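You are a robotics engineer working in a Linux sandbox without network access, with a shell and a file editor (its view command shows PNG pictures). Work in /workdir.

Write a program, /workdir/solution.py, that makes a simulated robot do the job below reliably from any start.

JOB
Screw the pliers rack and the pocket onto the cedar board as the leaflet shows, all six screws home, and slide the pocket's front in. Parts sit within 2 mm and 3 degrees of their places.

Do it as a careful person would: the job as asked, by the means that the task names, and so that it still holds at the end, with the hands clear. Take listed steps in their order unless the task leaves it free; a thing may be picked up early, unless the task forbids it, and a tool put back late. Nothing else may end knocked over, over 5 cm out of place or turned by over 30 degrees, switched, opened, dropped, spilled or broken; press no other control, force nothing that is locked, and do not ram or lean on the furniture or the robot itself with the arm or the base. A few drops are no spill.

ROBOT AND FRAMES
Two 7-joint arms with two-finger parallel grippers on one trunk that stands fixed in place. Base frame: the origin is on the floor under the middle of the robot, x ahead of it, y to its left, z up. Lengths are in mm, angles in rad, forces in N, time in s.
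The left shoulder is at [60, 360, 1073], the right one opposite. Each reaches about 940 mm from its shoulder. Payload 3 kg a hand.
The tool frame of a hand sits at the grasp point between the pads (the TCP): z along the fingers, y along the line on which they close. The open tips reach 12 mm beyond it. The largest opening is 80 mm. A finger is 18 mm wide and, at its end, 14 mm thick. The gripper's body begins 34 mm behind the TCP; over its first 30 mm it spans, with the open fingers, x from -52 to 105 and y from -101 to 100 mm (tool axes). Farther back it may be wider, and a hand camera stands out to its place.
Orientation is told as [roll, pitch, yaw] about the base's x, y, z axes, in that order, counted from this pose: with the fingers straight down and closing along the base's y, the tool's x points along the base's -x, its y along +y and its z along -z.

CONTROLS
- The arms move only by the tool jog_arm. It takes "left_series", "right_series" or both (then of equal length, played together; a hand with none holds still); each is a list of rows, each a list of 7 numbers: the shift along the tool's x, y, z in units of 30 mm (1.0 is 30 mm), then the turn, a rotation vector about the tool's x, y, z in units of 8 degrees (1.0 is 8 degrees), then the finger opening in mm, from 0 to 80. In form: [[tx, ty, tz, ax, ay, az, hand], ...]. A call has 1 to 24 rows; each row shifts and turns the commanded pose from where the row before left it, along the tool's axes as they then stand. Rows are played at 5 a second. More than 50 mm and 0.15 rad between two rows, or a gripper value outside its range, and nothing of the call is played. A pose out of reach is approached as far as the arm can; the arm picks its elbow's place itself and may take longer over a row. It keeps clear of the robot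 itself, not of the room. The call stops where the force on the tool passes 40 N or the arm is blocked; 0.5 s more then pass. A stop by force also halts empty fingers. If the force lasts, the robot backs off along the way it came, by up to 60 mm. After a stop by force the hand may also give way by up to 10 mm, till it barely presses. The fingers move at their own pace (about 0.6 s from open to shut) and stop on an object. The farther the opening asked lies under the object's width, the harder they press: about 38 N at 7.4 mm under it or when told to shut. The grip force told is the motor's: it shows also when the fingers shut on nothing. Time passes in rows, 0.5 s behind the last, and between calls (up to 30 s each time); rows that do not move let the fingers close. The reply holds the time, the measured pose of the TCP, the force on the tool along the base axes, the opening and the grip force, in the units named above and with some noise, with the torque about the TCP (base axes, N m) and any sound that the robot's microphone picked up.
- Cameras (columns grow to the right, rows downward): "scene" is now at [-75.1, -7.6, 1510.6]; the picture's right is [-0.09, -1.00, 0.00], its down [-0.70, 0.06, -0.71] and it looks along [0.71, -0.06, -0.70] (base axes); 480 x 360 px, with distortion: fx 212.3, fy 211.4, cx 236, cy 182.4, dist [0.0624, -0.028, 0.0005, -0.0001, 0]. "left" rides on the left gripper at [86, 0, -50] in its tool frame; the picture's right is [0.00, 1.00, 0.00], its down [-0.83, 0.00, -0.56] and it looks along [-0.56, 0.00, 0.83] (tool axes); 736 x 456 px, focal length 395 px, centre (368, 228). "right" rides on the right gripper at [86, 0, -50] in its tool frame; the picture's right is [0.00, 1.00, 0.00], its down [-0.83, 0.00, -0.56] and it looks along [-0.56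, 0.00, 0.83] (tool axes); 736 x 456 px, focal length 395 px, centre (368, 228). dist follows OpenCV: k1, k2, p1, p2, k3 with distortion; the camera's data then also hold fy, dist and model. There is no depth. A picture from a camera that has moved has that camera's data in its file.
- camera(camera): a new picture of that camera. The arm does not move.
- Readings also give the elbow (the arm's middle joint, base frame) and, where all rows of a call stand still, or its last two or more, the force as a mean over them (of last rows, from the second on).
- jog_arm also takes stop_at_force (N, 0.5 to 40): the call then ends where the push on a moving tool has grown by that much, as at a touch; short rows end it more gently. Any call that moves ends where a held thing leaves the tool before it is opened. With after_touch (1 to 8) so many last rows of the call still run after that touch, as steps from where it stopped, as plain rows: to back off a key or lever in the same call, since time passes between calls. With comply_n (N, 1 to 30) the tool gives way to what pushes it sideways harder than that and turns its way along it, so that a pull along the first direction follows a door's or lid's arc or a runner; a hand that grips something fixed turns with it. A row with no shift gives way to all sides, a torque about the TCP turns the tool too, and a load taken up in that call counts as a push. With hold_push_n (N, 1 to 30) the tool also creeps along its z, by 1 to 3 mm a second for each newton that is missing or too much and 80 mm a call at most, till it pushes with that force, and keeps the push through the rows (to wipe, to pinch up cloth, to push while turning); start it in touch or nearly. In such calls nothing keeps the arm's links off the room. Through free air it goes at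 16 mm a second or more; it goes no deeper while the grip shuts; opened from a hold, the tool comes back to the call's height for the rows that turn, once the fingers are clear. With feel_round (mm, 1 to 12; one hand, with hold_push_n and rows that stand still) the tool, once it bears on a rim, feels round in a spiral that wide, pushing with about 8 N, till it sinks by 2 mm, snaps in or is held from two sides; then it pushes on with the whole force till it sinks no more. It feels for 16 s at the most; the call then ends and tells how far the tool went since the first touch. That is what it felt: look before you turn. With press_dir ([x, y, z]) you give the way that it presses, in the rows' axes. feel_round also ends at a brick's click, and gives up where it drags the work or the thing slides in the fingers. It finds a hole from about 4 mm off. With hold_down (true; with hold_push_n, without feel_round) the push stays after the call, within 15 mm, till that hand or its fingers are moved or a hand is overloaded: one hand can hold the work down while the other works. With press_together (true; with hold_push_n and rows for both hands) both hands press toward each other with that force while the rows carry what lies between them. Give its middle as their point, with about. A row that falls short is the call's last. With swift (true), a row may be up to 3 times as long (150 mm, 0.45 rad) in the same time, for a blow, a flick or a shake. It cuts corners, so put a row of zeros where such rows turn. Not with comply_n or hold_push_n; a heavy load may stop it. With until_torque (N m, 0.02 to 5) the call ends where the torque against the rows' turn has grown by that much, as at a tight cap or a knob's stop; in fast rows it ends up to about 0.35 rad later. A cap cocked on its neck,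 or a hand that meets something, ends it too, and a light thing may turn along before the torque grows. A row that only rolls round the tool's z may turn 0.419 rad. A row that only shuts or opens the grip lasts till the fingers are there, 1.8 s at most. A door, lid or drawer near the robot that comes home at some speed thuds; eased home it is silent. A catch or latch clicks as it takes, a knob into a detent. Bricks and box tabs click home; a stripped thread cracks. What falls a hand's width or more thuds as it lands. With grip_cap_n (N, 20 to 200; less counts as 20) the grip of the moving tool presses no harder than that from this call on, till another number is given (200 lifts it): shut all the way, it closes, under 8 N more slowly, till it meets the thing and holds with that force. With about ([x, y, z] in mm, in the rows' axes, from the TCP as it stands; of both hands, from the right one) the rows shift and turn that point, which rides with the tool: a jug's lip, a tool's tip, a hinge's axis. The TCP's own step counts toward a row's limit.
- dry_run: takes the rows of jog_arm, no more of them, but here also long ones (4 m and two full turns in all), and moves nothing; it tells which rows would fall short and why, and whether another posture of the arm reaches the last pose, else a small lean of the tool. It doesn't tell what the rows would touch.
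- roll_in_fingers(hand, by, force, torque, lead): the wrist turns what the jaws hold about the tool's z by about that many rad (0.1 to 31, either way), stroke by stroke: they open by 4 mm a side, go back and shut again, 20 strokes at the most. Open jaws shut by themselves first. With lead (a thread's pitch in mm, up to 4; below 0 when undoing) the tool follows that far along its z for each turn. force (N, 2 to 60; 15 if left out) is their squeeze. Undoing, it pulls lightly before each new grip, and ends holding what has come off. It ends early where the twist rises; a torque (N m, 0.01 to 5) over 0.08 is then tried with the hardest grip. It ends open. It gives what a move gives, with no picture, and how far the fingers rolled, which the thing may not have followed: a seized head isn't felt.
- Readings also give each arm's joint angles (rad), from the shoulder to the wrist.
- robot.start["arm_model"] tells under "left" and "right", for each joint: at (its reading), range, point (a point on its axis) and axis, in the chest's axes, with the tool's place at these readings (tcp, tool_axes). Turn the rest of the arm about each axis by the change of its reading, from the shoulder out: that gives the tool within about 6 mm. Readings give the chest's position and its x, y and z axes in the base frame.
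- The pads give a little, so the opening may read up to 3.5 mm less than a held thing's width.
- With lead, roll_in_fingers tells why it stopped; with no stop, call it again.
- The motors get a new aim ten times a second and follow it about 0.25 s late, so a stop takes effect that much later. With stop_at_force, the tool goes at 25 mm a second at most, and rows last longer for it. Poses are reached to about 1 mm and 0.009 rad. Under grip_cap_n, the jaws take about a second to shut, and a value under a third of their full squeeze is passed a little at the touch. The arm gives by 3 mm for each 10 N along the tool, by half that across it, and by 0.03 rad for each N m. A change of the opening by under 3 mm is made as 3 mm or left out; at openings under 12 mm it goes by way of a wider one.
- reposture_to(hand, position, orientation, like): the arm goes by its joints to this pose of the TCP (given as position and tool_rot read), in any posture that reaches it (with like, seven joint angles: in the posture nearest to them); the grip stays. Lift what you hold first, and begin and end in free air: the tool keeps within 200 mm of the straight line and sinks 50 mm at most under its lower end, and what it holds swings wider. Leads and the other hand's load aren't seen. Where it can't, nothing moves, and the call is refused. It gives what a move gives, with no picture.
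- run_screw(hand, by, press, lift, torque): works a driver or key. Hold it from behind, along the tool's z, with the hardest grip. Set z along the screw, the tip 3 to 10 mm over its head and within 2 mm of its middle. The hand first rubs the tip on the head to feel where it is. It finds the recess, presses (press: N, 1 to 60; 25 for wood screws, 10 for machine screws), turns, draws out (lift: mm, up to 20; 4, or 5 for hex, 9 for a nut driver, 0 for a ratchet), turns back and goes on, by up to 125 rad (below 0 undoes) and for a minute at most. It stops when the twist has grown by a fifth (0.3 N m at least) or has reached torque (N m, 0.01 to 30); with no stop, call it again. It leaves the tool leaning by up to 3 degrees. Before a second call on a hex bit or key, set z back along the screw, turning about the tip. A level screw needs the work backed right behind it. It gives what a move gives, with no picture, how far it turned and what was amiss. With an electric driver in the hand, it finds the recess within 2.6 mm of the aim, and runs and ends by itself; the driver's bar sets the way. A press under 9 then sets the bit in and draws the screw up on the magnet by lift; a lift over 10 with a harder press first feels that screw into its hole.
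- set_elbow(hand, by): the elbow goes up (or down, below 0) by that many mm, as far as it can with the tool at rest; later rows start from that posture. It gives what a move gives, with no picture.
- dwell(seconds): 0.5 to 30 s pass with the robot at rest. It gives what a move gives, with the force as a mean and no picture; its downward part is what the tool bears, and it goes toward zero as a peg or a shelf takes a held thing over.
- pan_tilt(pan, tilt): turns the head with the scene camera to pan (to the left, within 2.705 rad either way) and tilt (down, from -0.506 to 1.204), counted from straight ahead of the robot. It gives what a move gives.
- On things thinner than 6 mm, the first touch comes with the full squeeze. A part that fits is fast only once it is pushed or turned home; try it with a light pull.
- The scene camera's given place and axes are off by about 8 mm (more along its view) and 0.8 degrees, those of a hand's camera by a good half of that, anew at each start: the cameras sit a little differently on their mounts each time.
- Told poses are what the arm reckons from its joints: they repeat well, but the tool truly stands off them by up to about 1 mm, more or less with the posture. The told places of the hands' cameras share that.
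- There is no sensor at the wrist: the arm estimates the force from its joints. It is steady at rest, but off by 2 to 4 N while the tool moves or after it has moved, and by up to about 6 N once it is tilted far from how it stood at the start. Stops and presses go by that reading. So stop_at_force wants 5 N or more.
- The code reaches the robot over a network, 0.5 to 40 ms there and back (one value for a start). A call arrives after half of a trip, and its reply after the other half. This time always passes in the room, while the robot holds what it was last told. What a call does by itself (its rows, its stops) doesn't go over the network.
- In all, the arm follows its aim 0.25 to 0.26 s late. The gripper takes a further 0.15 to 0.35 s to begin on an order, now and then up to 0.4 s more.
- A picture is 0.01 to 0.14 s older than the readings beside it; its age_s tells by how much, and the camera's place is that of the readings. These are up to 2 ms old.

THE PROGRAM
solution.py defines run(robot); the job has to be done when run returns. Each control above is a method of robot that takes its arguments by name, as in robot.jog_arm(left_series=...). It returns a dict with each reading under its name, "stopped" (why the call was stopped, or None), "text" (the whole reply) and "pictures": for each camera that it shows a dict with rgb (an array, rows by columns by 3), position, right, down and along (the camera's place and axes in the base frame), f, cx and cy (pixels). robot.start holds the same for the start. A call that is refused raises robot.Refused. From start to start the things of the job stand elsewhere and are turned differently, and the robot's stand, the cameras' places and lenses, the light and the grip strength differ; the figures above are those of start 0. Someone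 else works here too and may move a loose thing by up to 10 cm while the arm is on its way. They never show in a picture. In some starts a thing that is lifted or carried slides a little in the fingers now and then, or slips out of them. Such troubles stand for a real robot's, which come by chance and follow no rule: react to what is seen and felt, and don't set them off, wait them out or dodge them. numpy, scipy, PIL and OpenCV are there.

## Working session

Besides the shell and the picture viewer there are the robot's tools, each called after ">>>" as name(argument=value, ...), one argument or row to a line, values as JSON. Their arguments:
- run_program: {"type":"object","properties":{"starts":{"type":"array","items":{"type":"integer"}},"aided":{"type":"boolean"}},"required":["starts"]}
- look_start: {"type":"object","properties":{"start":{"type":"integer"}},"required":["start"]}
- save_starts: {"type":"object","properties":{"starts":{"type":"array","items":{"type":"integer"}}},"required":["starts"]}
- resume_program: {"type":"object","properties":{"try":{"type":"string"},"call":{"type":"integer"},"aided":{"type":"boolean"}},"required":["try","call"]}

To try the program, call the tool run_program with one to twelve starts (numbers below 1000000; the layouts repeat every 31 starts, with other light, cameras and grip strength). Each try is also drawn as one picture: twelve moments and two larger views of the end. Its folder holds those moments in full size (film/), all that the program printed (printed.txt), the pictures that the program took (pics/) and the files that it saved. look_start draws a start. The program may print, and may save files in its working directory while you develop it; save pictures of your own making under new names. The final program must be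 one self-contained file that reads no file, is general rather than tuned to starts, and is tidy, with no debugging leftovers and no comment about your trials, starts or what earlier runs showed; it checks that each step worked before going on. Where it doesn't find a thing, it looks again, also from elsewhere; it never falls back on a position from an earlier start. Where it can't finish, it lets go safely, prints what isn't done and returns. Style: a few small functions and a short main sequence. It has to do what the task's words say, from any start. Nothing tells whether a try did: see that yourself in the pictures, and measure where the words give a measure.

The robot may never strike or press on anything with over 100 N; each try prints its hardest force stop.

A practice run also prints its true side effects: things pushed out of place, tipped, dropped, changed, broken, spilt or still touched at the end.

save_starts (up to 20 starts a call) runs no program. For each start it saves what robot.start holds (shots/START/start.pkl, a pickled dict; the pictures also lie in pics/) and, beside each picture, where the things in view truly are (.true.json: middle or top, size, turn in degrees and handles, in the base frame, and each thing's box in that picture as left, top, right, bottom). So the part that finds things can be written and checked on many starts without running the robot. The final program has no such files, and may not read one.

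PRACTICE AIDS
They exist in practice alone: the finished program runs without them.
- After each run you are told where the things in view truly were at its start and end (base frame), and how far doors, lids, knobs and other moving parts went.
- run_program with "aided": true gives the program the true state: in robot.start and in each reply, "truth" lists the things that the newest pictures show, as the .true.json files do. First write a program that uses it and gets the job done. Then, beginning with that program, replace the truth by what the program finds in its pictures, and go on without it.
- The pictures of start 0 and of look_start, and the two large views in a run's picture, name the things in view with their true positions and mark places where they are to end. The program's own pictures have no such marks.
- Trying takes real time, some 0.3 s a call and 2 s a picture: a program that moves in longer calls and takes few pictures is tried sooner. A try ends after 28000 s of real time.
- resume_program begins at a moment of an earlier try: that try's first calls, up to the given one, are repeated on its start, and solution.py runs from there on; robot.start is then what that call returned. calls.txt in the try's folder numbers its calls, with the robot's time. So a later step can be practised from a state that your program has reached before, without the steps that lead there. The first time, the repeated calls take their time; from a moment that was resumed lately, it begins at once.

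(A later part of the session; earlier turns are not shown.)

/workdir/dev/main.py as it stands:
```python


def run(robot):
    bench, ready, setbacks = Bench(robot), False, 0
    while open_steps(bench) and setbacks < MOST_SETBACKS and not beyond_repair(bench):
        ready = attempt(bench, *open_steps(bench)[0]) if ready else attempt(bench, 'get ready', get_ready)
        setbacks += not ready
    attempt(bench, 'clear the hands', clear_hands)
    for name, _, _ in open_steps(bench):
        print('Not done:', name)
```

```bash
cd /workdir/dev; wc -l p1.py p2.py p3.py p4.py p5.py main.py; cat p1.py
```

```text
  521 p1.py
  142 p2.py
  190 p3.py
  385 p4.py
  572 p5.py
   10 main.py
 1820 total
"""Builds the holder board of the leaflet: pliers rack, pocket and the pocket's front.

Poses are 4x4 matrices in the base frame (mm, rad). A part's frame lies in the middle of its
underside with x along its length; the board's x runs from the rack to the pocket.
"""
import contextlib
import itertools

import cv2
import numpy as np
from numpy.linalg import inv, norm
from scipy.optimize import least_squares
from scipy.spatial import ConvexHull
from scipy.spatial.transform import Rotation

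TABLE = 740.0
CARRY = TABLE + 88
DRIVER_GRIP = 196.0
GRIPPER_EDGE = (-54.0, 0.0, -33.0)
QUARTER = np.pi / 2
UP = np.array([0.0, 0.0, 1.0])
DOWN = np.diag([-1.0, 1.0, -1.0, 1.0])


class Setback(Exception):
    """A step has not worked."""


def require(condition, complaint):
    if not condition:
        raise Setback(complaint)


# ---------------------------------------------------------------- poses

def frame(x=0.0, y=0.0, z=0.0, yaw=0.0, pitch=0.0, roll=0.0):
    pose = np.eye(4)
    pose[:3, :3] = Rotation.from_euler('xyz', [roll, pitch, yaw]).as_matrix()
    pose[:3, 3] = x, y, z
    return pose


def hand_at(point, yaw=0.0, tilt=0.0):
    """Tool pose with the fingers down, turned by yaw and leaning forward by tilt."""
    return frame(*point, yaw, -tilt) @ DOWN


def apply(pose, points):
    return np.asarray(points, float) @ pose[:3, :3].T + pose[:3, 3]


def raised(pose, height):
    return frame(z=height) @ pose


def yaw_of(pose):
    return np.arctan2(-pose[0, 1], pose[1, 1])


def wrap(angle):
    return (angle + np.pi) % (2 * np.pi) - np.pi


def apart(a, b):
    """Distance and angle between two poses."""
    return norm(a[:3, 3] - b[:3, 3]), Rotation.from_matrix(a[:3, :3].T @ b[:3, :3]).magnitude()


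# ---------------------------------------------------------------- shapes of the things

def box(length, width, top, x=0.0, y=0.0, bottom=0.0):
    return np.array([[x - length / 2, y - width / 2, bottom], [x + length / 2, y + width / 2, top]])


def corners(solid):
    return np.array(list(itertools.product(*solid.T)))


def outline(solid):
    return [(a, b) for a, b in itertools.combinations(corners(solid), 2) if (a != b).sum() == 1]


def circle(x, z, radius):
    points = [(x + radius * np.cos(a), radius * np.sin(a), z) for a in np.linspace(0, 2 * np.pi, 17)]
    return list(zip(points, points[1:]))


class Shape:
    """A thing's edges as points with directions, the boxes it fills, and the tint of its upper face."""

    def __init__(self, name, solids, lines, tint=None, spacing=3.0, face=None):
        self.name, self.solids, self.tint = name, solids, tint
        self.bounds = np.array([np.min(solids, axis=(0, 1)), np.max(solids, axis=(0, 1))])
        self.size, self.pivot = self.bounds[1] - self.bounds[0], self.bounds.mean(0)
        self.face = self.bounds[1, 2] if face is None else face
        points, directions = [], []
        for a, b in np.array(lines, float):
            count = max(1, int(norm(b - a) / spacing))
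            points += [a + (b - a) * (i + 0.5) / count for i in range(count)]
            directions += [(b - a) / norm(b - a)] * count
        self.points, self.directions = np.array(points), np.array(directions)


def plain_shape(name, solid, tint, holes=()):
    return Shape(name, [solid], outline(solid) + [line for x in holes for line in circle(x, solid[1, 2], 4.2)], tint)


def board_shape():
    recesses = [box(33, 73, 19, x, bottom=16) for x in (-145, -5)]
    recesses += [box(27, 57, 19, x, bottom=16) for x in (66, 146)]
    solids = [box(360, 140, 16)]
    for low, high in recesses:
        x, width = (low[0] + high[0]) / 2, high[0] - low[0]
        solids += [box(width + 8, 4, 19, x, y) for y in (low[1] - 2, high[1] + 2)]
        solids += [box(4, 2 * high[1], 19, side) for side in (low[0] - 2, high[0] + 2)]
    solids += [box(360, 30, 19, y=y) for y in (-55, 55)] + [box(16, 140, 19, x) for x in (-172, 172)]
    lines = [line for solid in [box(360, 140, 19)] + recesses for line in outline(solid)]
    return Shape('board', solids, lines, REDWOOD, spacing=4.0)


def block_shape():
    """The groove runs along the side toward -y."""
    body, groove = box(56, 26, 20), box(56, 6.3, 15.8, y=-9.85, bottom=9.2)
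    solids = [box(56, 26, 9.2), box(56, 26, 20, bottom=15.8), box(56, 19.7, 20, y=3.15)]
    notch = [(a, b) for a, b in outline(groove) if a[1] > -12 or a[2] == b[2]]
    return Shape('grooved block', solids, outline(body) + notch + circle(0, 20, 4.2), REDWOOD, 2.0)


def front_shape():
    plate, lip = box(56, 65, 5, x=-5), box(10, 65, 20, x=28)
    return Shape('pocket front', [plate, lip], outline(plate) + outline(lip), PALE, face=5)


def driver_shape():
    """The electric driver from its tip up: the outline that the holding hand sees, the red bar toward -x."""
    lines = [((-16.5, y, 120), (-16.5, y, 214)) for y in (-20.65, 20.65)] + [((-19.05, -14, 112.85), (-19.05, 14, 112.85))]
    lines += [((-29.75, y, 106), (-20, y, 106)) for y in (-4, 4)] + [((-29.75, -2.5, 96.55), (-29.75, 2.5, 96.55))] * 7
    driver = Shape('driver', [box(37, 37, 220, bottom=114), box(14, 8, 106, x=-22, bottom=98)], lines, spacing=2.0)
    driver.pivot = np.array([0, 0, 210])
    return driver


# Tints against the table's colour, as logarithms: red over green, green over blue, and red alone.
REDWOOD, WALNUT, PALE, TAN = (0.53, 0.27, 0.75), (0.57, 0.04, 0.15), (0.23, -0.04, 0.85), (0.39, 0.15, 0.65)
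STEEL, GREEN = (0.26, -0.09, 0.3), (0, 0, -0.1)

BOARD, BLOCK, FRONT, DRIVER = board_shape(), block_shape(), front_shape(), driver_shape()
FALLEN_DRIVER = Shape('fallen driver', [box(107, 42, 42)], outline(box(107, 42, 42)) + [((-166, 0, 21), (-54, 0, 21))])
SPACER = plain_shape('spacer', box(72, 32, 20), WALNUT, holes=[20])
BAR = plain_shape('pliers bar', box(186, 24, 14), PALE, holes=[-70, 70])
STAND = plain_shape('screw stand', box(90, 60, 28), TAN)
HOLDER = plain_shape('tool block', box(190, 70, 70), TAN, holes=[-42, 42])
SIDEWAYS = {shape: plain_shape(shape.name, box(*shape.size[[0, 2, 1]]), shape.tint) for shape in (SPACER, BLOCK)}
PILOTS = np.array([[-145, 20, 16], [-5, 20, 16], [66, 0, 16], [146, 0, 16]], float)
NOWHERE = frame(-5000)


class Thing:
    """A thing of the job. It rides on its carrier (the board, a hand) if it has one."""

    def __init__(self, shape, pose=NOWHERE):
        self.kind, self.shape, self.last_seen, self.known = shape, shape, None, shape not in SIDEWAYS
        self.started, self.screwed, self.width, self.bias, self.load = [], [], 0.0, np.eye(4), 0.0
        self.put(pose)

    def put(self, pose, carrier=None):
        self.carrier, self.local = carrier, pose if carrier is None else inv(carrier.pose) @ pose

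    def take(self, arm, width, seen, ray):
        """Notes how a hand holds it. Its height is known; the bias is by how much the camera errs along the ray."""
        self.width, self.bias = width, frame(*ray @ seen[:3, :3] * (self.pose - seen)[2, 3] / ray[2])
        self.put(seen @ self.bias, arm)

    def lose(self):
        """Forgets where it is and which way round it lies."""
        self.last_seen, self.known = self.middle, self.kind not in SIDEWAYS
        self.put(NOWHERE)

    @property
    def forms(self):
        """The shapes that it may show: a spacer or block that has been lost may have tumbled onto its side."""
        return [self.kind] if self.known or self.last_seen is None else [self.kind, SIDEWAYS[self.kind]]

    @property
    def pose(self):
        return self.local if self.carrier is None else self.carrier.pose @ self.local

    @property
    def middle(self):
        return apply(self.pose, self.shape.bounds.mean(0))

    @property
    def points(self):
        return apply(self.pose, self.shape.points)

    @property
    def top(self):
        return self.points[:, 2].max()

    def distance(self, points):
        """How far these points lie outside its footprint (below 0 inside)."""
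        low, high = self.shape.bounds[:, :2]
        local = apply(inv(self.pose), points)[..., :2]
        beyond = np.maximum(low - local, local - high)
        return norm(beyond.clip(0), axis=-1) + beyond.max(-1).clip(None, 0)

    def gap(self, other):
        return min(self.distance(other.points).min(), other.distance(self.points).min())


# ---------------------------------------------------------------- pictures

def nominal_mount():
    mount, lean = np.eye(4), np.arctan2(0.5613, 0.8277)
    mount[:3] = [[0, -np.cos(lean), -np.sin(lean), 86], [1, 0, 0, 0], [0, -np.sin(lean), np.cos(lean), -50]]
    return mount


def told_turn(picture):
    """The tool's orientation that goes with the camera axes told in a picture."""
    axes = np.column_stack([picture[key] for key in ('right', 'down', 'along')])
    return Rotation.from_matrix(axes @ nominal_mount()[:3, :3].T).as_matrix()


def table_colour(picture):
    """The colour of the green table top in a picture that shows much of it."""
    rgb = cv2.blur(np.asarray(picture['rgb'], np.float32), (5, 5)) + 6
    redness = np.log(rgb[..., 0] / rgb[..., 1])
    return np.median(rgb[redness < np.percentile(redness, 10) + 0.06], axis=0)


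class View:
    """A picture of a hand's camera. The fingers and the known things hide parts of it."""

    def __init__(self, picture, arm, things):
        self.arm, self.tool, self.things, self.focal = arm, arm.pose, things, picture['f']
        self.centre = np.array([picture['cx'], picture['cy']]) - 0.5
        self.image = cv2.GaussianBlur(np.asarray(picture['rgb'], np.float32), (0, 0), 0.7)
        self.fingers = [box(24, 34, 14, y=side * (arm.opening / 2 + 15), bottom=-40) for side in (-1, 1)]

    @property
    def camera(self):
        return self.tool @ self.arm.mount

    def project(self, points):
        local = apply(inv(self.camera), points)
        return self.centre + self.focal * local[..., :2] / np.maximum(local[..., 2:], 1.0)

    def on_plane(self, pixels, height):
        """The points at that height which these pixels show."""
        flat = (np.asarray(pixels, float) - self.centre) / self.focal
        rays = np.concatenate([flat, np.ones_like(flat[..., :1])], -1) @ self.camera[:3, :3].T
        return self.camera[:3, 3] + rays * (height - self.camera[2, 3]) / np.minimum(rays[..., 2:], -0.05)

    def sample(self, pixels):
        pixels = pixels.astype(np.float32)
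        return cv2.remap(self.image, pixels[..., 0], pixels[..., 1], cv2.INTER_LINEAR, borderMode=cv2.BORDER_REPLICATE)

    def likeness(self, points, tint):
        """How well the colours at a grid of points agree with a tint (0 to 1)."""
        rgb = self.sample(self.project(points))
        logs = np.log((rgb + 6) / self.arm.table_colour)
        misfit = np.dstack([-np.diff(logs), logs[..., 0]]) - tint
        overexposed = (rgb[..., [0, 1, 0]] > 240) & (misfit < 0)
        return np.exp(-((misfit / np.where(overexposed, 3, 1) / [0.14, 0.18, 0.6]) ** 2).sum(-1))

    def pieces(self, thing):
        """The thing and what is mounted on it: their poses in its frame and their shapes."""
        return [(np.eye(4), thing.shape)] + [(part.local, part.shape) for part in self.things if part.carrier is thing]

    def shows(self, points, thing=None, place=None):
        """Which points lie in the picture with nothing in front of them, with that thing taken to be at place."""
        pixels = self.project(points)
        seen = np.all((pixels > 4) & (pixels < np.array(self.image.shape[1::-1]) - 5), axis=-1)
        others = [(other.pose, other.shape.solids) for other in self.things
                  if thing is None or thing not in (other, other.carrier)]
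        own = [(place @ local, shape.solids) for local, shape in self.pieces(thing)] if thing else []
        for pose, solids in [(self.tool, self.fingers), *others, *own]:
            eye = apply(inv(pose), self.camera[:3, 3])
            rays = apply(inv(pose), points) - eye + 1e-9
            for low, high in solids:
                a, b = (low + 0.2 - eye) / rays, (high - 0.2 - eye) / rays
                seen &= np.minimum(a, b).max(-1).clip(0) > np.minimum(np.maximum(a, b).min(-1), 1)
        return seen


def grid(pose, half, step):
    """Points of the plane z = 0 of pose, in rows along its x."""
    x, y = np.meshgrid(*[step * np.arange(-(h // step), h // step + 1) for h in np.broadcast_to(half, 2)], indexing='ij')
    return apply(pose, np.dstack([x, y, 0 * x]))


def edge_profiles(view, thing, pose, free, reach):
    """For each visible edge point: the contrast along its normal, and how a change of pose shifts it."""
    shape, pieces = thing.shape, view.pieces(thing)
    points = np.vstack([apply(local, piece.points) for local, piece in pieces])
    directions = np.vstack([piece.directions @ local[:3, :3].T for local, piece in pieces])
    seen = view.shows(apply(pose, points), thing, pose)
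    require(seen.sum() >= 10, f'the {shape.name} is not in view')
    points = points[seen]
    pixels = view.project(apply(pose, points))
    along = view.project(apply(pose, points + 0.5 * directions[seen])) - pixels
    normals = along[:, ::-1] * [-1, 1] / (norm(along, axis=1, keepdims=True) + 1e-9)
    units = {name: 1.0 if name in 'xyz' else 2 / shape.size.max() for name in free}
    pivot = frame(*shape.pivot)

    def changed(change):
        return pose @ pivot @ frame(**{n: c * units[n] for n, c in zip(free, change)}) @ inv(pivot)

    shifts = np.stack([((view.project(apply(changed(0.1 * e), points)) - pixels) * normals).sum(1) / 0.1
                       for e in np.eye(len(free))], axis=1)
    span = int(2 * min(np.abs(shifts).sum(1).max() * reach, 150)) + 10
    line = pixels[:, None] + normals[:, None] * (np.arange(-span, span + 1) / 2)[:, None]
    colour = sum(view.sample(line + side * normals[:, None, ::-1] * [-1, 1]) for side in (-1, 0, 1)) / 3
    slope = norm(colour[:, 2:] - colour[:, :-2], axis=2)
    return slope / (norm(colour[:, span], axis=1, keepdims=True) + 60), shifts, changed


def search_pose(view, thing, pose, free, reach):
    """The pose, within reach (mm), at which the most edges of the thing meet contrast."""
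    contrast, shifts, changed = edge_profiles(view, thing, pose, free, reach)
    count = int(np.clip(reach * np.abs(shifts).max() / 1.5, 3, 12))
    width = max(1.0, reach * np.abs(shifts).max() / count)
    merit = cv2.dilate(contrast / (contrast + 0.04), np.ones((1, 2 * int(width / 1.5) + 1)))
    merit = cv2.GaussianBlur(merit, (0, 1), width)
    changes = np.array(list(itertools.product(np.linspace(-reach, reach, 2 * count + 1), repeat=len(free))), np.float32)
    some = np.arange(0, len(shifts), 1 + len(shifts) // 220)
    columns = (2 * changes @ shifts[some].T.astype(np.float32) + merit.shape[1] / 2).astype(np.int32)
    merits = merit[some, columns.clip(0, merit.shape[1] - 1)].sum(1)
    return changed(changes[(merits * (1 - 0.02 * norm(changes, axis=1) / reach)).argmax()])


def refine_pose(view, thing, pose, free, window):
    """One least-squares step onto the nearest edges; also gives the share of edge points that met one."""
    contrast, shifts, changed = edge_profiles(view, thing, pose, free, 0)
    offsets = (np.arange(contrast.shape[1]) - contrast.shape[1] // 2) / 2
    left, mid, right = contrast[:, :-2], contrast[:, 1:-1], contrast[:, 2:]
    peaks = (mid >= left) & (mid > right) & (np.abs(offsets[1:-1]) <= window)
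    best = (mid * peaks / (1 + (offsets[1:-1] / window) ** 2)).argmax(1)
    left, mid, right, peaks = (a[np.arange(len(best)), best] for a in (left, mid, right, peaks))
    gaps = offsets[1:-1][best] + peaks * (right - left) / 4 / (2 * mid - left - right + 1e-9)
    trust, change = peaks * mid / (mid + 0.04), np.zeros(len(free))
    for _ in range(6):
        weights = trust / (1 + ((gaps - shifts @ change) / (window / 3)) ** 2)
        change = np.linalg.solve((shifts.T * weights) @ shifts + 0.3 * np.eye(len(free)), shifts.T @ (weights * gaps))
    return changed(change), np.mean(peaks & (mid > 0.018) & (np.abs(gaps - shifts @ change) < 1.0))


FLAT = ('x', 'y', 'yaw')
LEVEL = ('x', 'y', 'z', 'yaw')
ANYHOW = ('x', 'y', 'z', 'yaw', 'pitch', 'roll')


def best_of(fits):
    return max(fits, key=lambda found: found[1])


def fit(view, thing, reach=4.0, free=FLAT, fine=None, start=None):
    """Lays the thing's edges onto the picture, from where it is and from the best place within reach.

    Gives the pose and the match (0 to 1)."""
    poses, fits = [thing.pose if start is None else start], []
    try:
        while reach > 1.0:
            poses[1:] = [search_pose(view, thing, poses[-1], free, reach)]
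            reach /= 3.5
        for pose in poses[::-1]:
            for window in (3.0, 2.0, 1.5):
                pose, match = refine_pose(view, thing, pose, fine or free, window)
            fits.append((pose, match))
    except Setback:
        fits.append((poses[-1], 0.0))
    return best_of(fits)


def fit_board(view, board, reach):
    """The board's height is fitted too: it is so large that a small error of the camera shows at its edges."""
    starts = [raised(board.pose, TABLE + error - board.pose[2, 3]) for error in (0, -1.5, 1.5)]
    return best_of(fit(view, board, reach, fine=LEVEL, start=start) for start in starts)


def face_of(shape, pose):
    """A grid of points on the upper face of a thing at that pose."""
    return grid(pose @ frame(z=shape.face), 0.4 * shape.size[:2], shape.size[1] / 8)


def share_shown(view, thing, pose):
    return view.shows(face_of(thing.shape, pose), thing, pose).mean()


def tint_match(view, thing, pose):
    """How well the visible upper face of the thing, at that pose, has its tint."""
    points = face_of(thing.shape, pose)
    seen = view.shows(points, thing, pose)
    return view.likeness(points, thing.shape.tint)[seen].mean() if seen.any() else 0.0


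def confirm(view, thing, reach=6.0):
    """Corrects the thing's pose by the view; False if the view does not show it there."""
    fits = []
    for shape in thing.forms:
        thing.shape = shape
        if shape is BOARD:
            pose, match = fit_board(view, thing, reach)
        else:
            pose, match = fit(view, thing, reach)
            match = max(match, fit(view, thing, 0, LEVEL, start=pose)[1])
        fits.append((match, tint_match(view, thing, pose), pose, shape))
    match, tint, pose, thing.shape = max(fits, key=lambda found: found[0])
    log('confirm', thing.shape.name, desc(pose)[:4], np.round([*apart(pose, thing.pose), match, tint], 2), '' if thing.shape is thing.kind else 'SIDEWAYS')
    if match < (0.55 if thing.shape is BOARD else 0.45) or match + tint < 0.9:
        return False
    thing.put(pose, thing.carrier)
    return True


def insist(found, thing):
    """A thing that is not found where it should be counts as lost."""
    if not found:
        thing.lose()
        raise Setback(f'the {thing.shape.name} is not where it should be')


def expect(view, thing, reach=6.0):
    insist(confirm(view, thing, reach), thing)


def ends_match(view, thing):
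    """The share of its crosswise edges that have contrast near them: long edges also fit a thing shifted along them."""
    pose = fit(view, thing, 0, LEVEL)[0]
    contrast, shifts, _ = edge_profiles(view, thing, pose, ('x',), 2.5)
    offsets = np.abs(np.arange(contrast.shape[1]) - contrast.shape[1] // 2) / 2
    met = (contrast * (offsets <= 1 + 2.5 * np.abs(shifts))).max(1) > 0.03
    log('ends', round(np.abs(shifts[met]).sum() / (np.abs(shifts).sum() + 1), 2))
    return np.abs(shifts[met]).sum() / (np.abs(shifts).sum() + 1)


def groove_shade(view, block, pose):
    """How dark a stripe the view shows along the side where a block at that pose has its groove."""
    points = apply(pose, [[(x, -13.5, z) for x in range(-22, 23, 2)] for z in np.arange(18.5, 3, -0.5)])
    if view.shows(points, block, pose).mean() < 0.9:
        return 0.0
    red = np.log(view.sample(view.project(points))[..., 0].mean(1) + 10)
    return max(min(red[:row].max(), red[row:].max()) - red[row] for row in range(4, 22))


def hole_radius(view, place):
    """The radius of the dark patch around that place: 4 mm at a countersink, less than 3 at a hole's far end."""
    red = view.sample(view.project(grid(place, 7, 0.25)))[..., 0]
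    return 0.25 * np.sqrt(np.sum(red < 0.9 * np.median(red)) / np.pi)


def patches(view, shape, table):
    """Poses on the table at which a patch has the shape's tint and size, the best first."""
    step = max(2.5, shape.size[1] / 12)
    points = grid(frame(760, view.tool[1, 3], TABLE + shape.face), (260, 480), step)
    likeness = view.likeness(points, shape.tint) * view.shows(points) * (table.margin(points) > -20)
    spread = grid(np.eye(4), norm(shape.size[:2]) / 2 + 5 * step, step)
    yaws, scores = np.linspace(-np.pi, 0, 36, endpoint=False), []
    for yaw in yaws:
        distance = Thing(shape, frame(yaw=yaw)).distance(spread) / step
        inside, around = (0.5 - distance).clip(0, 1), (distance > 1) & (distance < 4)
        scores.append(cv2.filter2D(likeness, -1, inside / inside.sum() - around / around.sum(),
                                   borderType=cv2.BORDER_CONSTANT))
    score, turn = np.max(scores, axis=0), np.argmax(scores, axis=0)
    peaks = np.argwhere((score > 0.25) & (score == cv2.dilate(score, np.ones((11, 11)))))
    return [(score[i, j], frame(*points[i, j, :2], TABLE, yaws[turn[i, j]]))
            for i, j in sorted(peaks, key=lambda peak: -score[tuple(peak)])[:4]]


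def sightings(view, shape, table):
    """The things of that shape which the view shows on the table, each with its merit."""
    found, thing = [], Thing(shape)
    for score, pose in patches(view, shape, table):
        turns = range(4) if shape is FRONT else (0, 2)
        pose, match = best_of(fit(view, thing, 10, start=pose @ frame(yaw=QUARTER * k)) for k in turns)
        if match > 0.45 and score + match > (1.25 if shape is BOARD else 1.05) and tint_match(view, thing, pose) > 0.3:
            found.append((score + match, Thing(shape, pose)))
    return found


def largest_patch(mask, finest):
    """The largest connected part of a mask, leaving out what is finer than that."""
    coarse = cv2.morphologyEx(mask.astype(np.uint8), cv2.MORPH_OPEN, np.ones((finest, finest)))
    labels = cv2.connectedComponents(coarse)[1]
    return labels == 1 + np.bincount(labels.ravel(), minlength=2)[1:].argmax()


class Table:
    """The part of the table top that has been seen."""

    def __init__(self):
        self.seen, self.edges = np.empty((0, 2)), None

    def extend(self, view):
        points = grid(frame(750, 0, TABLE), (350, 800), 8)
        green = largest_patch((view.likeness(points, GREEN) > 0.35) & view.shows(points), 4)
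        require(green.any(), 'the table is not in view')
        hull = ConvexHull(np.vstack([self.seen, points[green, :2]]))
        self.seen, self.edges = hull.points[hull.vertices], hull.equations

    def margin(self, points):
        """How far these points lie inside its edges."""
        return -(np.asarray(points)[..., :2] @ self.edges[:, :2].T + self.edges[:, 2]).max(-1)


def pilot_pixel(view, board, pose, hole):
    """Where the picture shows that pilot hole, a dark dot, of a board near that pose; None if it does not."""
    points = grid(pose @ frame(*hole), 7, 0.2)
    if not view.shows(points[::70, ::70] + 4 * UP, board, pose).all():
        return None
    red = view.sample(view.project(points))[..., 0]
    smooth = cv2.GaussianBlur(np.log(red + 10), (0, 0), 5)
    xx, yy, xy = (cv2.Sobel(smooth, -1, *order)[14:-14, 14:-14] for order in ((2, 0), (0, 2), (1, 1)))
    hollow = (xx + yy) / 2 - np.hypot((xx - yy) / 2, xy)
    if hollow.max() < 0.006:
        return None
    i, j = np.unravel_index(hollow.argmax(), hollow.shape)
    patch, places = red[i:i + 29, j:j + 29], points[i:i + 29, j:j + 29]
    weights = (0.85 * np.median(patch) - patch).clip(1e-6) * (norm(places - places[14, 14], axis=-1) < 2.8)
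    return view.project(np.average(places.reshape(-1, 3), axis=0, weights=weights.ravel()))
```

```bash
cd /workdir/dev; cat p2.py; cat p3.py
```

```text
# ---------------------------------------------------------------- arms

class Arm:
    """An arm with its gripper and hand camera."""

    def __init__(self, robot, side):
        self.robot, self.side, self.sign = robot, side, 1 if side == 'left' else -1
        self.shoulder = np.array([60.0, 360.0 * self.sign, 1073.0])
        self.rest = hand_at((560, 450 * self.sign, 1080))
        self.grip, self.mount, self.calibrated = 80.0, nominal_mount(), False
        self.note(robot.start)
        self.easy_joints = list(self.joints)
        self.table_colour = table_colour(robot.start['pictures'][side])

    def note(self, reply):
        roll, pitch, yaw = reply[f'{self.side}_tool_rot']
        self.pose = frame(*reply[f'{self.side}_position'], yaw, pitch, roll) @ DOWN
        self.opening, self.squeeze = reply[f'{self.side}_opening'], reply[f'{self.side}_finger_force']
        self.push, self.joints = reply[f'{self.side}_wrist_force'][2], reply[f'{self.side}_joint angles']
        return reply

    @property
    def height(self):
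        return self.pose[2, 3]

    def holds(self, thing):
        return self.squeeze > 10 and abs(self.opening - thing.width + 0.5) < 3.5

    def bearing(self, point):
        return np.arctan2(*(point[:2] - self.shoulder[:2])[::-1])

    def facing(self, thing, turn=QUARTER):
        """Of the two yaws at that turn to a thing's length, the one nearer to the arm's direction."""
        ahead = self.bearing(thing.middle)
        return ahead + wrap(2 * (yaw_of(thing.pose) + turn - ahead)) / 2

    def twist(self, pose):
        """The hand's yaw against the arm's direction, as the wrist has to wind it."""
        middle = -0.79 * self.sign
        return middle + wrap(yaw_of(pose) - self.bearing(pose[:3, 3]) - middle)

    def slack(self, pose):
        """How far (mm) the pose lies within the arm's reach."""
        flange = apply(inv(pose), self.shoulder) + (0, 0, 207)
        wound = abs(self.twist(pose) + 0.79 * self.sign)
        return min(716 - np.hypot(norm(flange[:2]) - 88, flange[2]), 200 * (2.7 - wound))

    def way(self, start, goal, count):
        """Poses from start to goal, the wrist turning the way round that it can."""
        ends = [[*pose[:3, 3], self.twist(pose) + self.bearing(pose[:3, 3]),
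                 *Rotation.from_matrix((pose @ DOWN)[:3, :3]).as_euler('xyz')[1::-1]] for pose in (start, goal)]
        return [frame(*numbers) @ DOWN for numbers in np.linspace(*ends, count + 1)[1:]]

    def steps(self, start, goal, pace):
        angle = sum(apart(a, b)[1] for a, b in itertools.pairwise([start, *self.way(start, goal, 4)]))
        return 1 + int(max(apart(start, goal)[0] / pace, angle / min(0.13, pace / 100)))

    def rows(self, poses):
        changes = [inv(a) @ b for a, b in itertools.pairwise([self.pose, *poses])]
        return [[*(change[:3, 3] / 30).tolist(), *(Rotation.from_matrix(change[:3, :3]).as_rotvec(True) / 8).tolist(),
                 float(self.grip)] for change in changes]

    def jog(self, rows, **options):
        """Plays rows; gives why they were stopped, if they were."""
        for first in range(0, len(rows), 24):
            reply = self.note(self.robot.jog_arm(**{f'{self.side}_series': rows[first:first + 24]}, **options))
            if reply['stopped']:
                return reply['stopped']
        return None

    def probe(self, *goals, pace=40.0, **options):
        """Goes through these poses, pace mm a row, and comes to rest; gives why it was stopped, if it was."""
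        poses = [self.pose]
        for goal in goals:
            poses += self.way(poses[-1], goal, self.steps(poses[-1], goal, pace))
        return self.jog(self.rows(poses[1:] + poses[-1:]), **options)

    def move(self, *goals, **options):
        stopped = self.probe(*goals, **options)
        require(not stopped, str(stopped).split(';')[0])

    def travel(self, goal, height, pace=40.0):
        """Goes to a pose at no less than that height on the way."""
        over = [raised(pose, max(0, height - pose[2, 3])) for pose in (self.pose, goal)]
        self.move(*over, goal, pace=pace)
        if apart(self.pose, goal)[0] > 3:
            self.move(goal)
        require(apart(self.pose, goal)[0] < 6, f'the {self.side} hand does not get to its place')

    def settle(self, goal, points, within):
        """Comes to a pose until these points (tool frame) lie that near their places, seen from above."""
        aim = goal
        for _ in range(8):
            self.move(raised(aim, 4), aim, pace=12 if aim is goal else 4)
            require(self.push < 8, f'the {self.side} hand bears on something')
            misses = apply(goal, points) - apply(self.pose, points)
            log('   settle', misses.mean(0).round(2), np.ptp(misses[:, :2], axis=0).max().round(2))
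            if norm(misses[:, :2], axis=1).max() < within:
                return
            askew = np.ptp(misses[:, :2], axis=0).max() > 1.5 * within
            aim = self.way(goal, self.pose, 3)[0] if askew else frame(*0.7 * misses.mean(0)) @ self.pose
            within += 0.03
        require(np.abs(misses).max() < 2.5, f'the {self.side} hand does not settle at its place')

    @property
    def wound_up(self):
        return abs(self.joints[0]) > 1.6 or abs(self.joints[2]) > 0.9

    def retire(self):
        """Takes the hand aside and, if the elbow has wandered, gives the arm an easy posture again where it can."""
        if apart(self.pose, self.rest)[0] > 10:
            self.travel(self.rest, self.height if self.height > TABLE + 260 else TABLE + 130)
        if self.wound_up:
            with contextlib.suppress(self.robot.Refused):
                self.note(self.robot.reposture_to(hand=self.side, position=self.rest[:3, 3].tolist(),
                                                  orientation=[0, 0, 0], like=self.easy_joints))

        self.grip = opening
        self.jog(self.rows([self.pose] * (3 + int(abs(opening - self.opening) / 25))))

    def press(self, force, rows=3, shift=(0, 0, 0), **options):
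        """Pushes straight down with that force, the hand shifting that much at the start."""
        poses = [frame(*np.multiply(shift, min(1, row / 2))) @ self.pose for row in range(1, rows + 1)]
        return self.jog(self.rows(poses), hold_push_n=force, press_dir=(-self.pose[2, :3]).tolist(), **options)

    def look(self, things):
        picture = self.robot.camera(camera=self.side)['pictures'][self.side]
        self.pose = self.pose.copy()
        self.pose[:3, :3] = told_turn(picture)
        return View(picture, self, things)

    def sight(self, target, distance, yaw, tilt=0.0):
        """A pose in reach from which the camera looks at target."""
        for more, lean in itertools.product((0, 50, 100, 200), np.arange(tilt, tilt + 0.5, 0.05)):
            pose = hand_at((0, 0, 0), yaw, lean)
            pose[:3, 3] = target - apply(pose @ self.mount, [0, 0, distance + more])
            if self.slack(pose) > 8 and pose[2, 3] > TABLE + 75:
                return pose
        raise Setback(f'the {self.side} camera cannot be brought to look there')


# ---------------------------------------------------------------- finding the things

PARTS = [BAR, FRONT, SPACER, SPACER, BLOCK, BLOCK]
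OUTLOOKS = [(500, 220, 1100, 0), (540, 340, 1060, 0.25), (560, 140, 1080, 0), (560, 380, 1060, 0), (420, 260, 1140, 0.15)]


class Bench:
    """The robot's two arms and what is known of the table and the things on it."""

    def __init__(self, robot):
        self.robot, self.table, self.outlooks = robot, Table(), itertools.cycle(OUTLOOKS)
        self.arms = self.left, self.right = Arm(robot, 'left'), Arm(robot, 'right')
        self.things = [Thing(shape) for shape in (BOARD, HOLDER, STAND, *PARTS)]
        self.board, self.holder, self.stand = self.things[:3]
        self.aim_errors, self.driver_astray = [np.zeros(3)], False

    def all(self, kind):
        return [thing for thing in self.things if thing.kind is kind]

    def loose(self):
        return [thing for thing in self.things if thing.kind in PARTS and thing.carrier is None]

    def held(self, arm):
        return next((thing for thing in self.things if thing.carrier is arm), None)

    def use(self, arm):
        """Gets the other arm out of this one's way."""
        (self.left if arm is self.right else self.right).retire()
        if arm.wound_up:
            arm.retire()
        return arm

    def drop(self, thing):
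        """Notes that a thing has slipped out of the fingers."""
        thing.lose()
        if thing.kind is DRIVER:
            self.things.remove(thing)
            self.driver_astray = True

    def lost(self):
        return [thing for thing in self.things if thing.local is NOWHERE]

    def part_at(self, *places):
        """The part that is mounted at one of these places of the board, if there is one."""
        return next((part for part in self.things for place in places
                     if part.carrier is self.board and apart(part.local, place)[0] < 14), None)


def move_both(bench, ways, pace=40.0, **options):
    """Takes both hands through their poses in step."""
    poses = [[arm.pose] for arm in bench.arms]
    for goals in zip(*ways):
        count = max(arm.steps(way[-1], goal, pace) for arm, way, goal in zip(bench.arms, poses, goals))
        for arm, way, goal in zip(bench.arms, poses, goals):
            way += arm.way(way[-1], goal, count)
    series = {f'{arm.side}_series': arm.rows(way[1:] + way[-1:]) for arm, way in zip(bench.arms, poses)}
    for first in range(0, len(poses[0]), 24):
        reply = bench.robot.jog_arm(**{name: rows[first:first + 24] for name, rows in series.items()}, **options)
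        for arm in bench.arms:
            arm.note(reply)
        require(not reply['stopped'], str(reply['stopped']).split(';')[0])


def find_lost(bench, views):
    """Gives the lost things the places where these views show them."""
    for kind in dict.fromkeys(thing.kind for thing in bench.lost()):
        lost = [thing for thing in bench.lost() if thing.kind is kind]
        found = [seen for view in views for shape in lost[0].forms for seen in sightings(view, shape, bench.table)]
        for _, seen in sorted(found, key=lambda sighting: -sighting[0]):
            in_reach = kind not in PARTS or norm(seen.middle - bench.left.shoulder) < 1040
            if lost and in_reach and all(seen.gap(other) > -6 for other in bench.things if other.carrier is None):
                lost[-1].shape = seen.shape
                lost.pop().put(seen.pose)
                log('found', kind.name, desc(seen.pose)[:4], round(_, 2), '' if seen.shape is kind else 'SIDEWAYS')


def look_at(bench, point, distance, yaw):
    """A view of that point by the left camera."""
    arm = bench.use(bench.left)
    arm.travel(arm.sight(point, distance, yaw), CARRY + 40)
    return arm.look(bench.things)


def search_near(bench, part):
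    """Looks for a dropped part by its edges alone, since it may lie on wood of its own colour."""
    x, y, _ = part.last_seen
    target = np.array([x, y, TABLE + 20])
    views = [look_at(bench, target, 250, bench.left.bearing(target) + turn) for turn in (-0.5, 0.5)]
    levels = {TABLE} | {round(thing.top) for thing in bench.things if thing.distance(target) < 70 and thing.top < TABLE + 55}
    yaws = np.arange(0, 2 * np.pi if part.kind is FRONT else np.pi, 0.32)
    places, found = grid(frame(x, y), 48, 16).reshape(-1, 3), []
    for guess in map(Thing, part.forms):
        fits = [fit(views[0], guess, 11, start=frame(*place + level * UP, yaw))
                for place, level, yaw in itertools.product(places, levels, yaws)]
        for pose, _ in sorted(fits, key=lambda found: -found[1] * share_shown(views[0], guess, found[0]))[:25]:
            for view in views * 2:
                pose = fit(view, guess, 2, fine=ANYHOW, start=pose)[0]
            merit = sum(fit(view, guess, 0, start=pose)[1] * share_shown(view, guess, pose) for view in views)
            log('near', desc(pose), round(_, 2), round(merit, 2))
            if merit > 1.15 and all(twin.distance(pose[:3, 3]) > 0 for twin in bench.all(part.kind)):
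                found.append((merit, guess.shape, pose))
    if found:
        _, part.shape, pose = max(found, key=lambda sighting: sighting[0])
        part.put(pose)


def survey(bench):
    """Checks the places of the known things and finds the others, from one outlook after another."""
    unchecked = [thing for thing in bench.things if thing.carrier is None and thing not in bench.lost()]
    for x, y, z, tilt in itertools.islice(bench.outlooks, len(OUTLOOKS)):
        move_both(bench, [[hand_at((x, y * arm.sign, z), 0, tilt)] for arm in bench.arms])
        views = [arm.look(bench.things) for arm in bench.arms]
        for view in views:
            bench.table.extend(view)
        for thing in list(unchecked):
            facing = [view for view in views if share_shown(view, thing, thing.pose) > 0.65]
            if facing:
                unchecked.remove(thing)
                if not any(confirm(view, thing, 10) for view in sorted(facing, key=lambda v: apart(v.tool, thing.pose))):
                    thing.lose()
        find_lost(bench, views)
        if not bench.lost():
            return
    for part in bench.lost():
        if part.kind in PARTS and part.last_seen is not None:
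            search_near(bench, part)
    require(not bench.lost(), 'not found: ' + ', '.join(thing.shape.name for thing in bench.lost()))


def pilots_seen(view, board):
    """The board's pilot holes that the view shows, with their pixels, allowing for a camera that sits far off its place."""
    starts = [frame(*shift * view.camera[:3, 2]) @ board.pose for shift in range(-24, 25, 8)]
    pose, match = best_of(fit(view, board, 14, fine=ANYHOW, start=start) for start in starts)
    dots = [(view, hole, pilot_pixel(view, board, pose, hole)) for hole in PILOTS if match > 0.5]
    return [dot for dot in dots if dot[2] is not None]


def calibrate(bench, arm):
    """Works out how the hand's camera sits on its mount, from several looks at the pilot holes."""
    board, arm.mount = bench.board, nominal_mount()
    start = raised(board.pose, TABLE - board.pose[2, 3])
    target = apply(start, [-55 if bench.use(arm) is bench.left else 50, 10, 16])
    ahead, dots = (arm.bearing(target) + yaw_of(start) + QUARTER) / 2, []
    for turn, distance, tilt in [(0, 340, -0.3), (0.8, 270, 0), (0, 270, 0.25), (-0.8, 270, 0), (0, 210, -0.2)]:
        arm.travel(arm.sight(target, distance, ahead + turn, tilt), 0)
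        dots += pilots_seen(arm.look(bench.things), board)
    require(len(dots) >= 10, 'the pilot holes of the board are not seen')

    def misses(numbers):
        arm.mount = nominal_mount() @ frame(*numbers[:3], *numbers[3:6] / 200)
        board.put(start @ frame(*numbers[6:9], numbers[9] / 200))
        seen = [(view.on_plane(pixel, board.pose[2, 3] + hole[2]) - apply(board.pose, hole))[:2]
                for view, hole, pixel in dots]
        return np.concatenate([np.arcsinh(4 * np.ravel(seen)) / 4, 0.02 * numbers[:6], 0.2 * numbers[8:9]])

    result = least_squares(misses, np.zeros(10))
    log('calib', arm.side, len(dots), result.x.round(2).tolist(), np.percentile(np.abs(result.fun[:-7]), [50, 90, 100]).round(2))
    require(np.percentile(np.abs(misses(result.x)), 70) < 0.4, f'the looks of the {arm.side} camera do not agree')
    board.put(raised(board.pose, TABLE - board.pose[2, 3]))
    arm.calibrated = True


def sights_of(arm, part):
    """Poses from which the camera sees a spacer's top or both sides of a block; none if they are out of reach."""
    try:
        return [arm.sight(part.middle, 190, arm.facing(part, 0) + turn, tilt)
                for turn, tilt in ([(-0.7, 0.15), (0.7, 0.15)] if part.kind is BLOCK else [(0, -0.2)])]
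    except Setback:
        return []


def inspect(bench, part):
    """Looks at a spacer or block to tell which way round it lies; False if its countersink is not on top."""
    arm, holes, grooves = bench.use(bench.left), [], []
    for sight in sights_of(arm, part):
        arm.travel(sight, TABLE + 90)
        view = arm.look(bench.things)
        expect(view, part, 12)
        ways_round = [part.pose, part.pose @ frame(yaw=np.pi)]
        holes.append([hole_radius(view, pose @ frame(20 * (part.kind is SPACER), 0, 20)) for pose in ways_round])
        grooves.append([groove_shade(view, part, pose) for pose in ways_round])
    log('marks', part.shape.name, np.round(holes, 1).tolist(), np.round(grooves, 2).tolist())
    if len(part.forms) > 1 and (part.shape is not part.kind or np.max(holes) < 3.2):
        return False
    marks = np.max(grooves if part.kind is BLOCK else holes, axis=0)
    part.put(ways_round[marks.argmax()])
    part.known = marks.max() > 1.3 * marks.min() + 0.06
    return True
```

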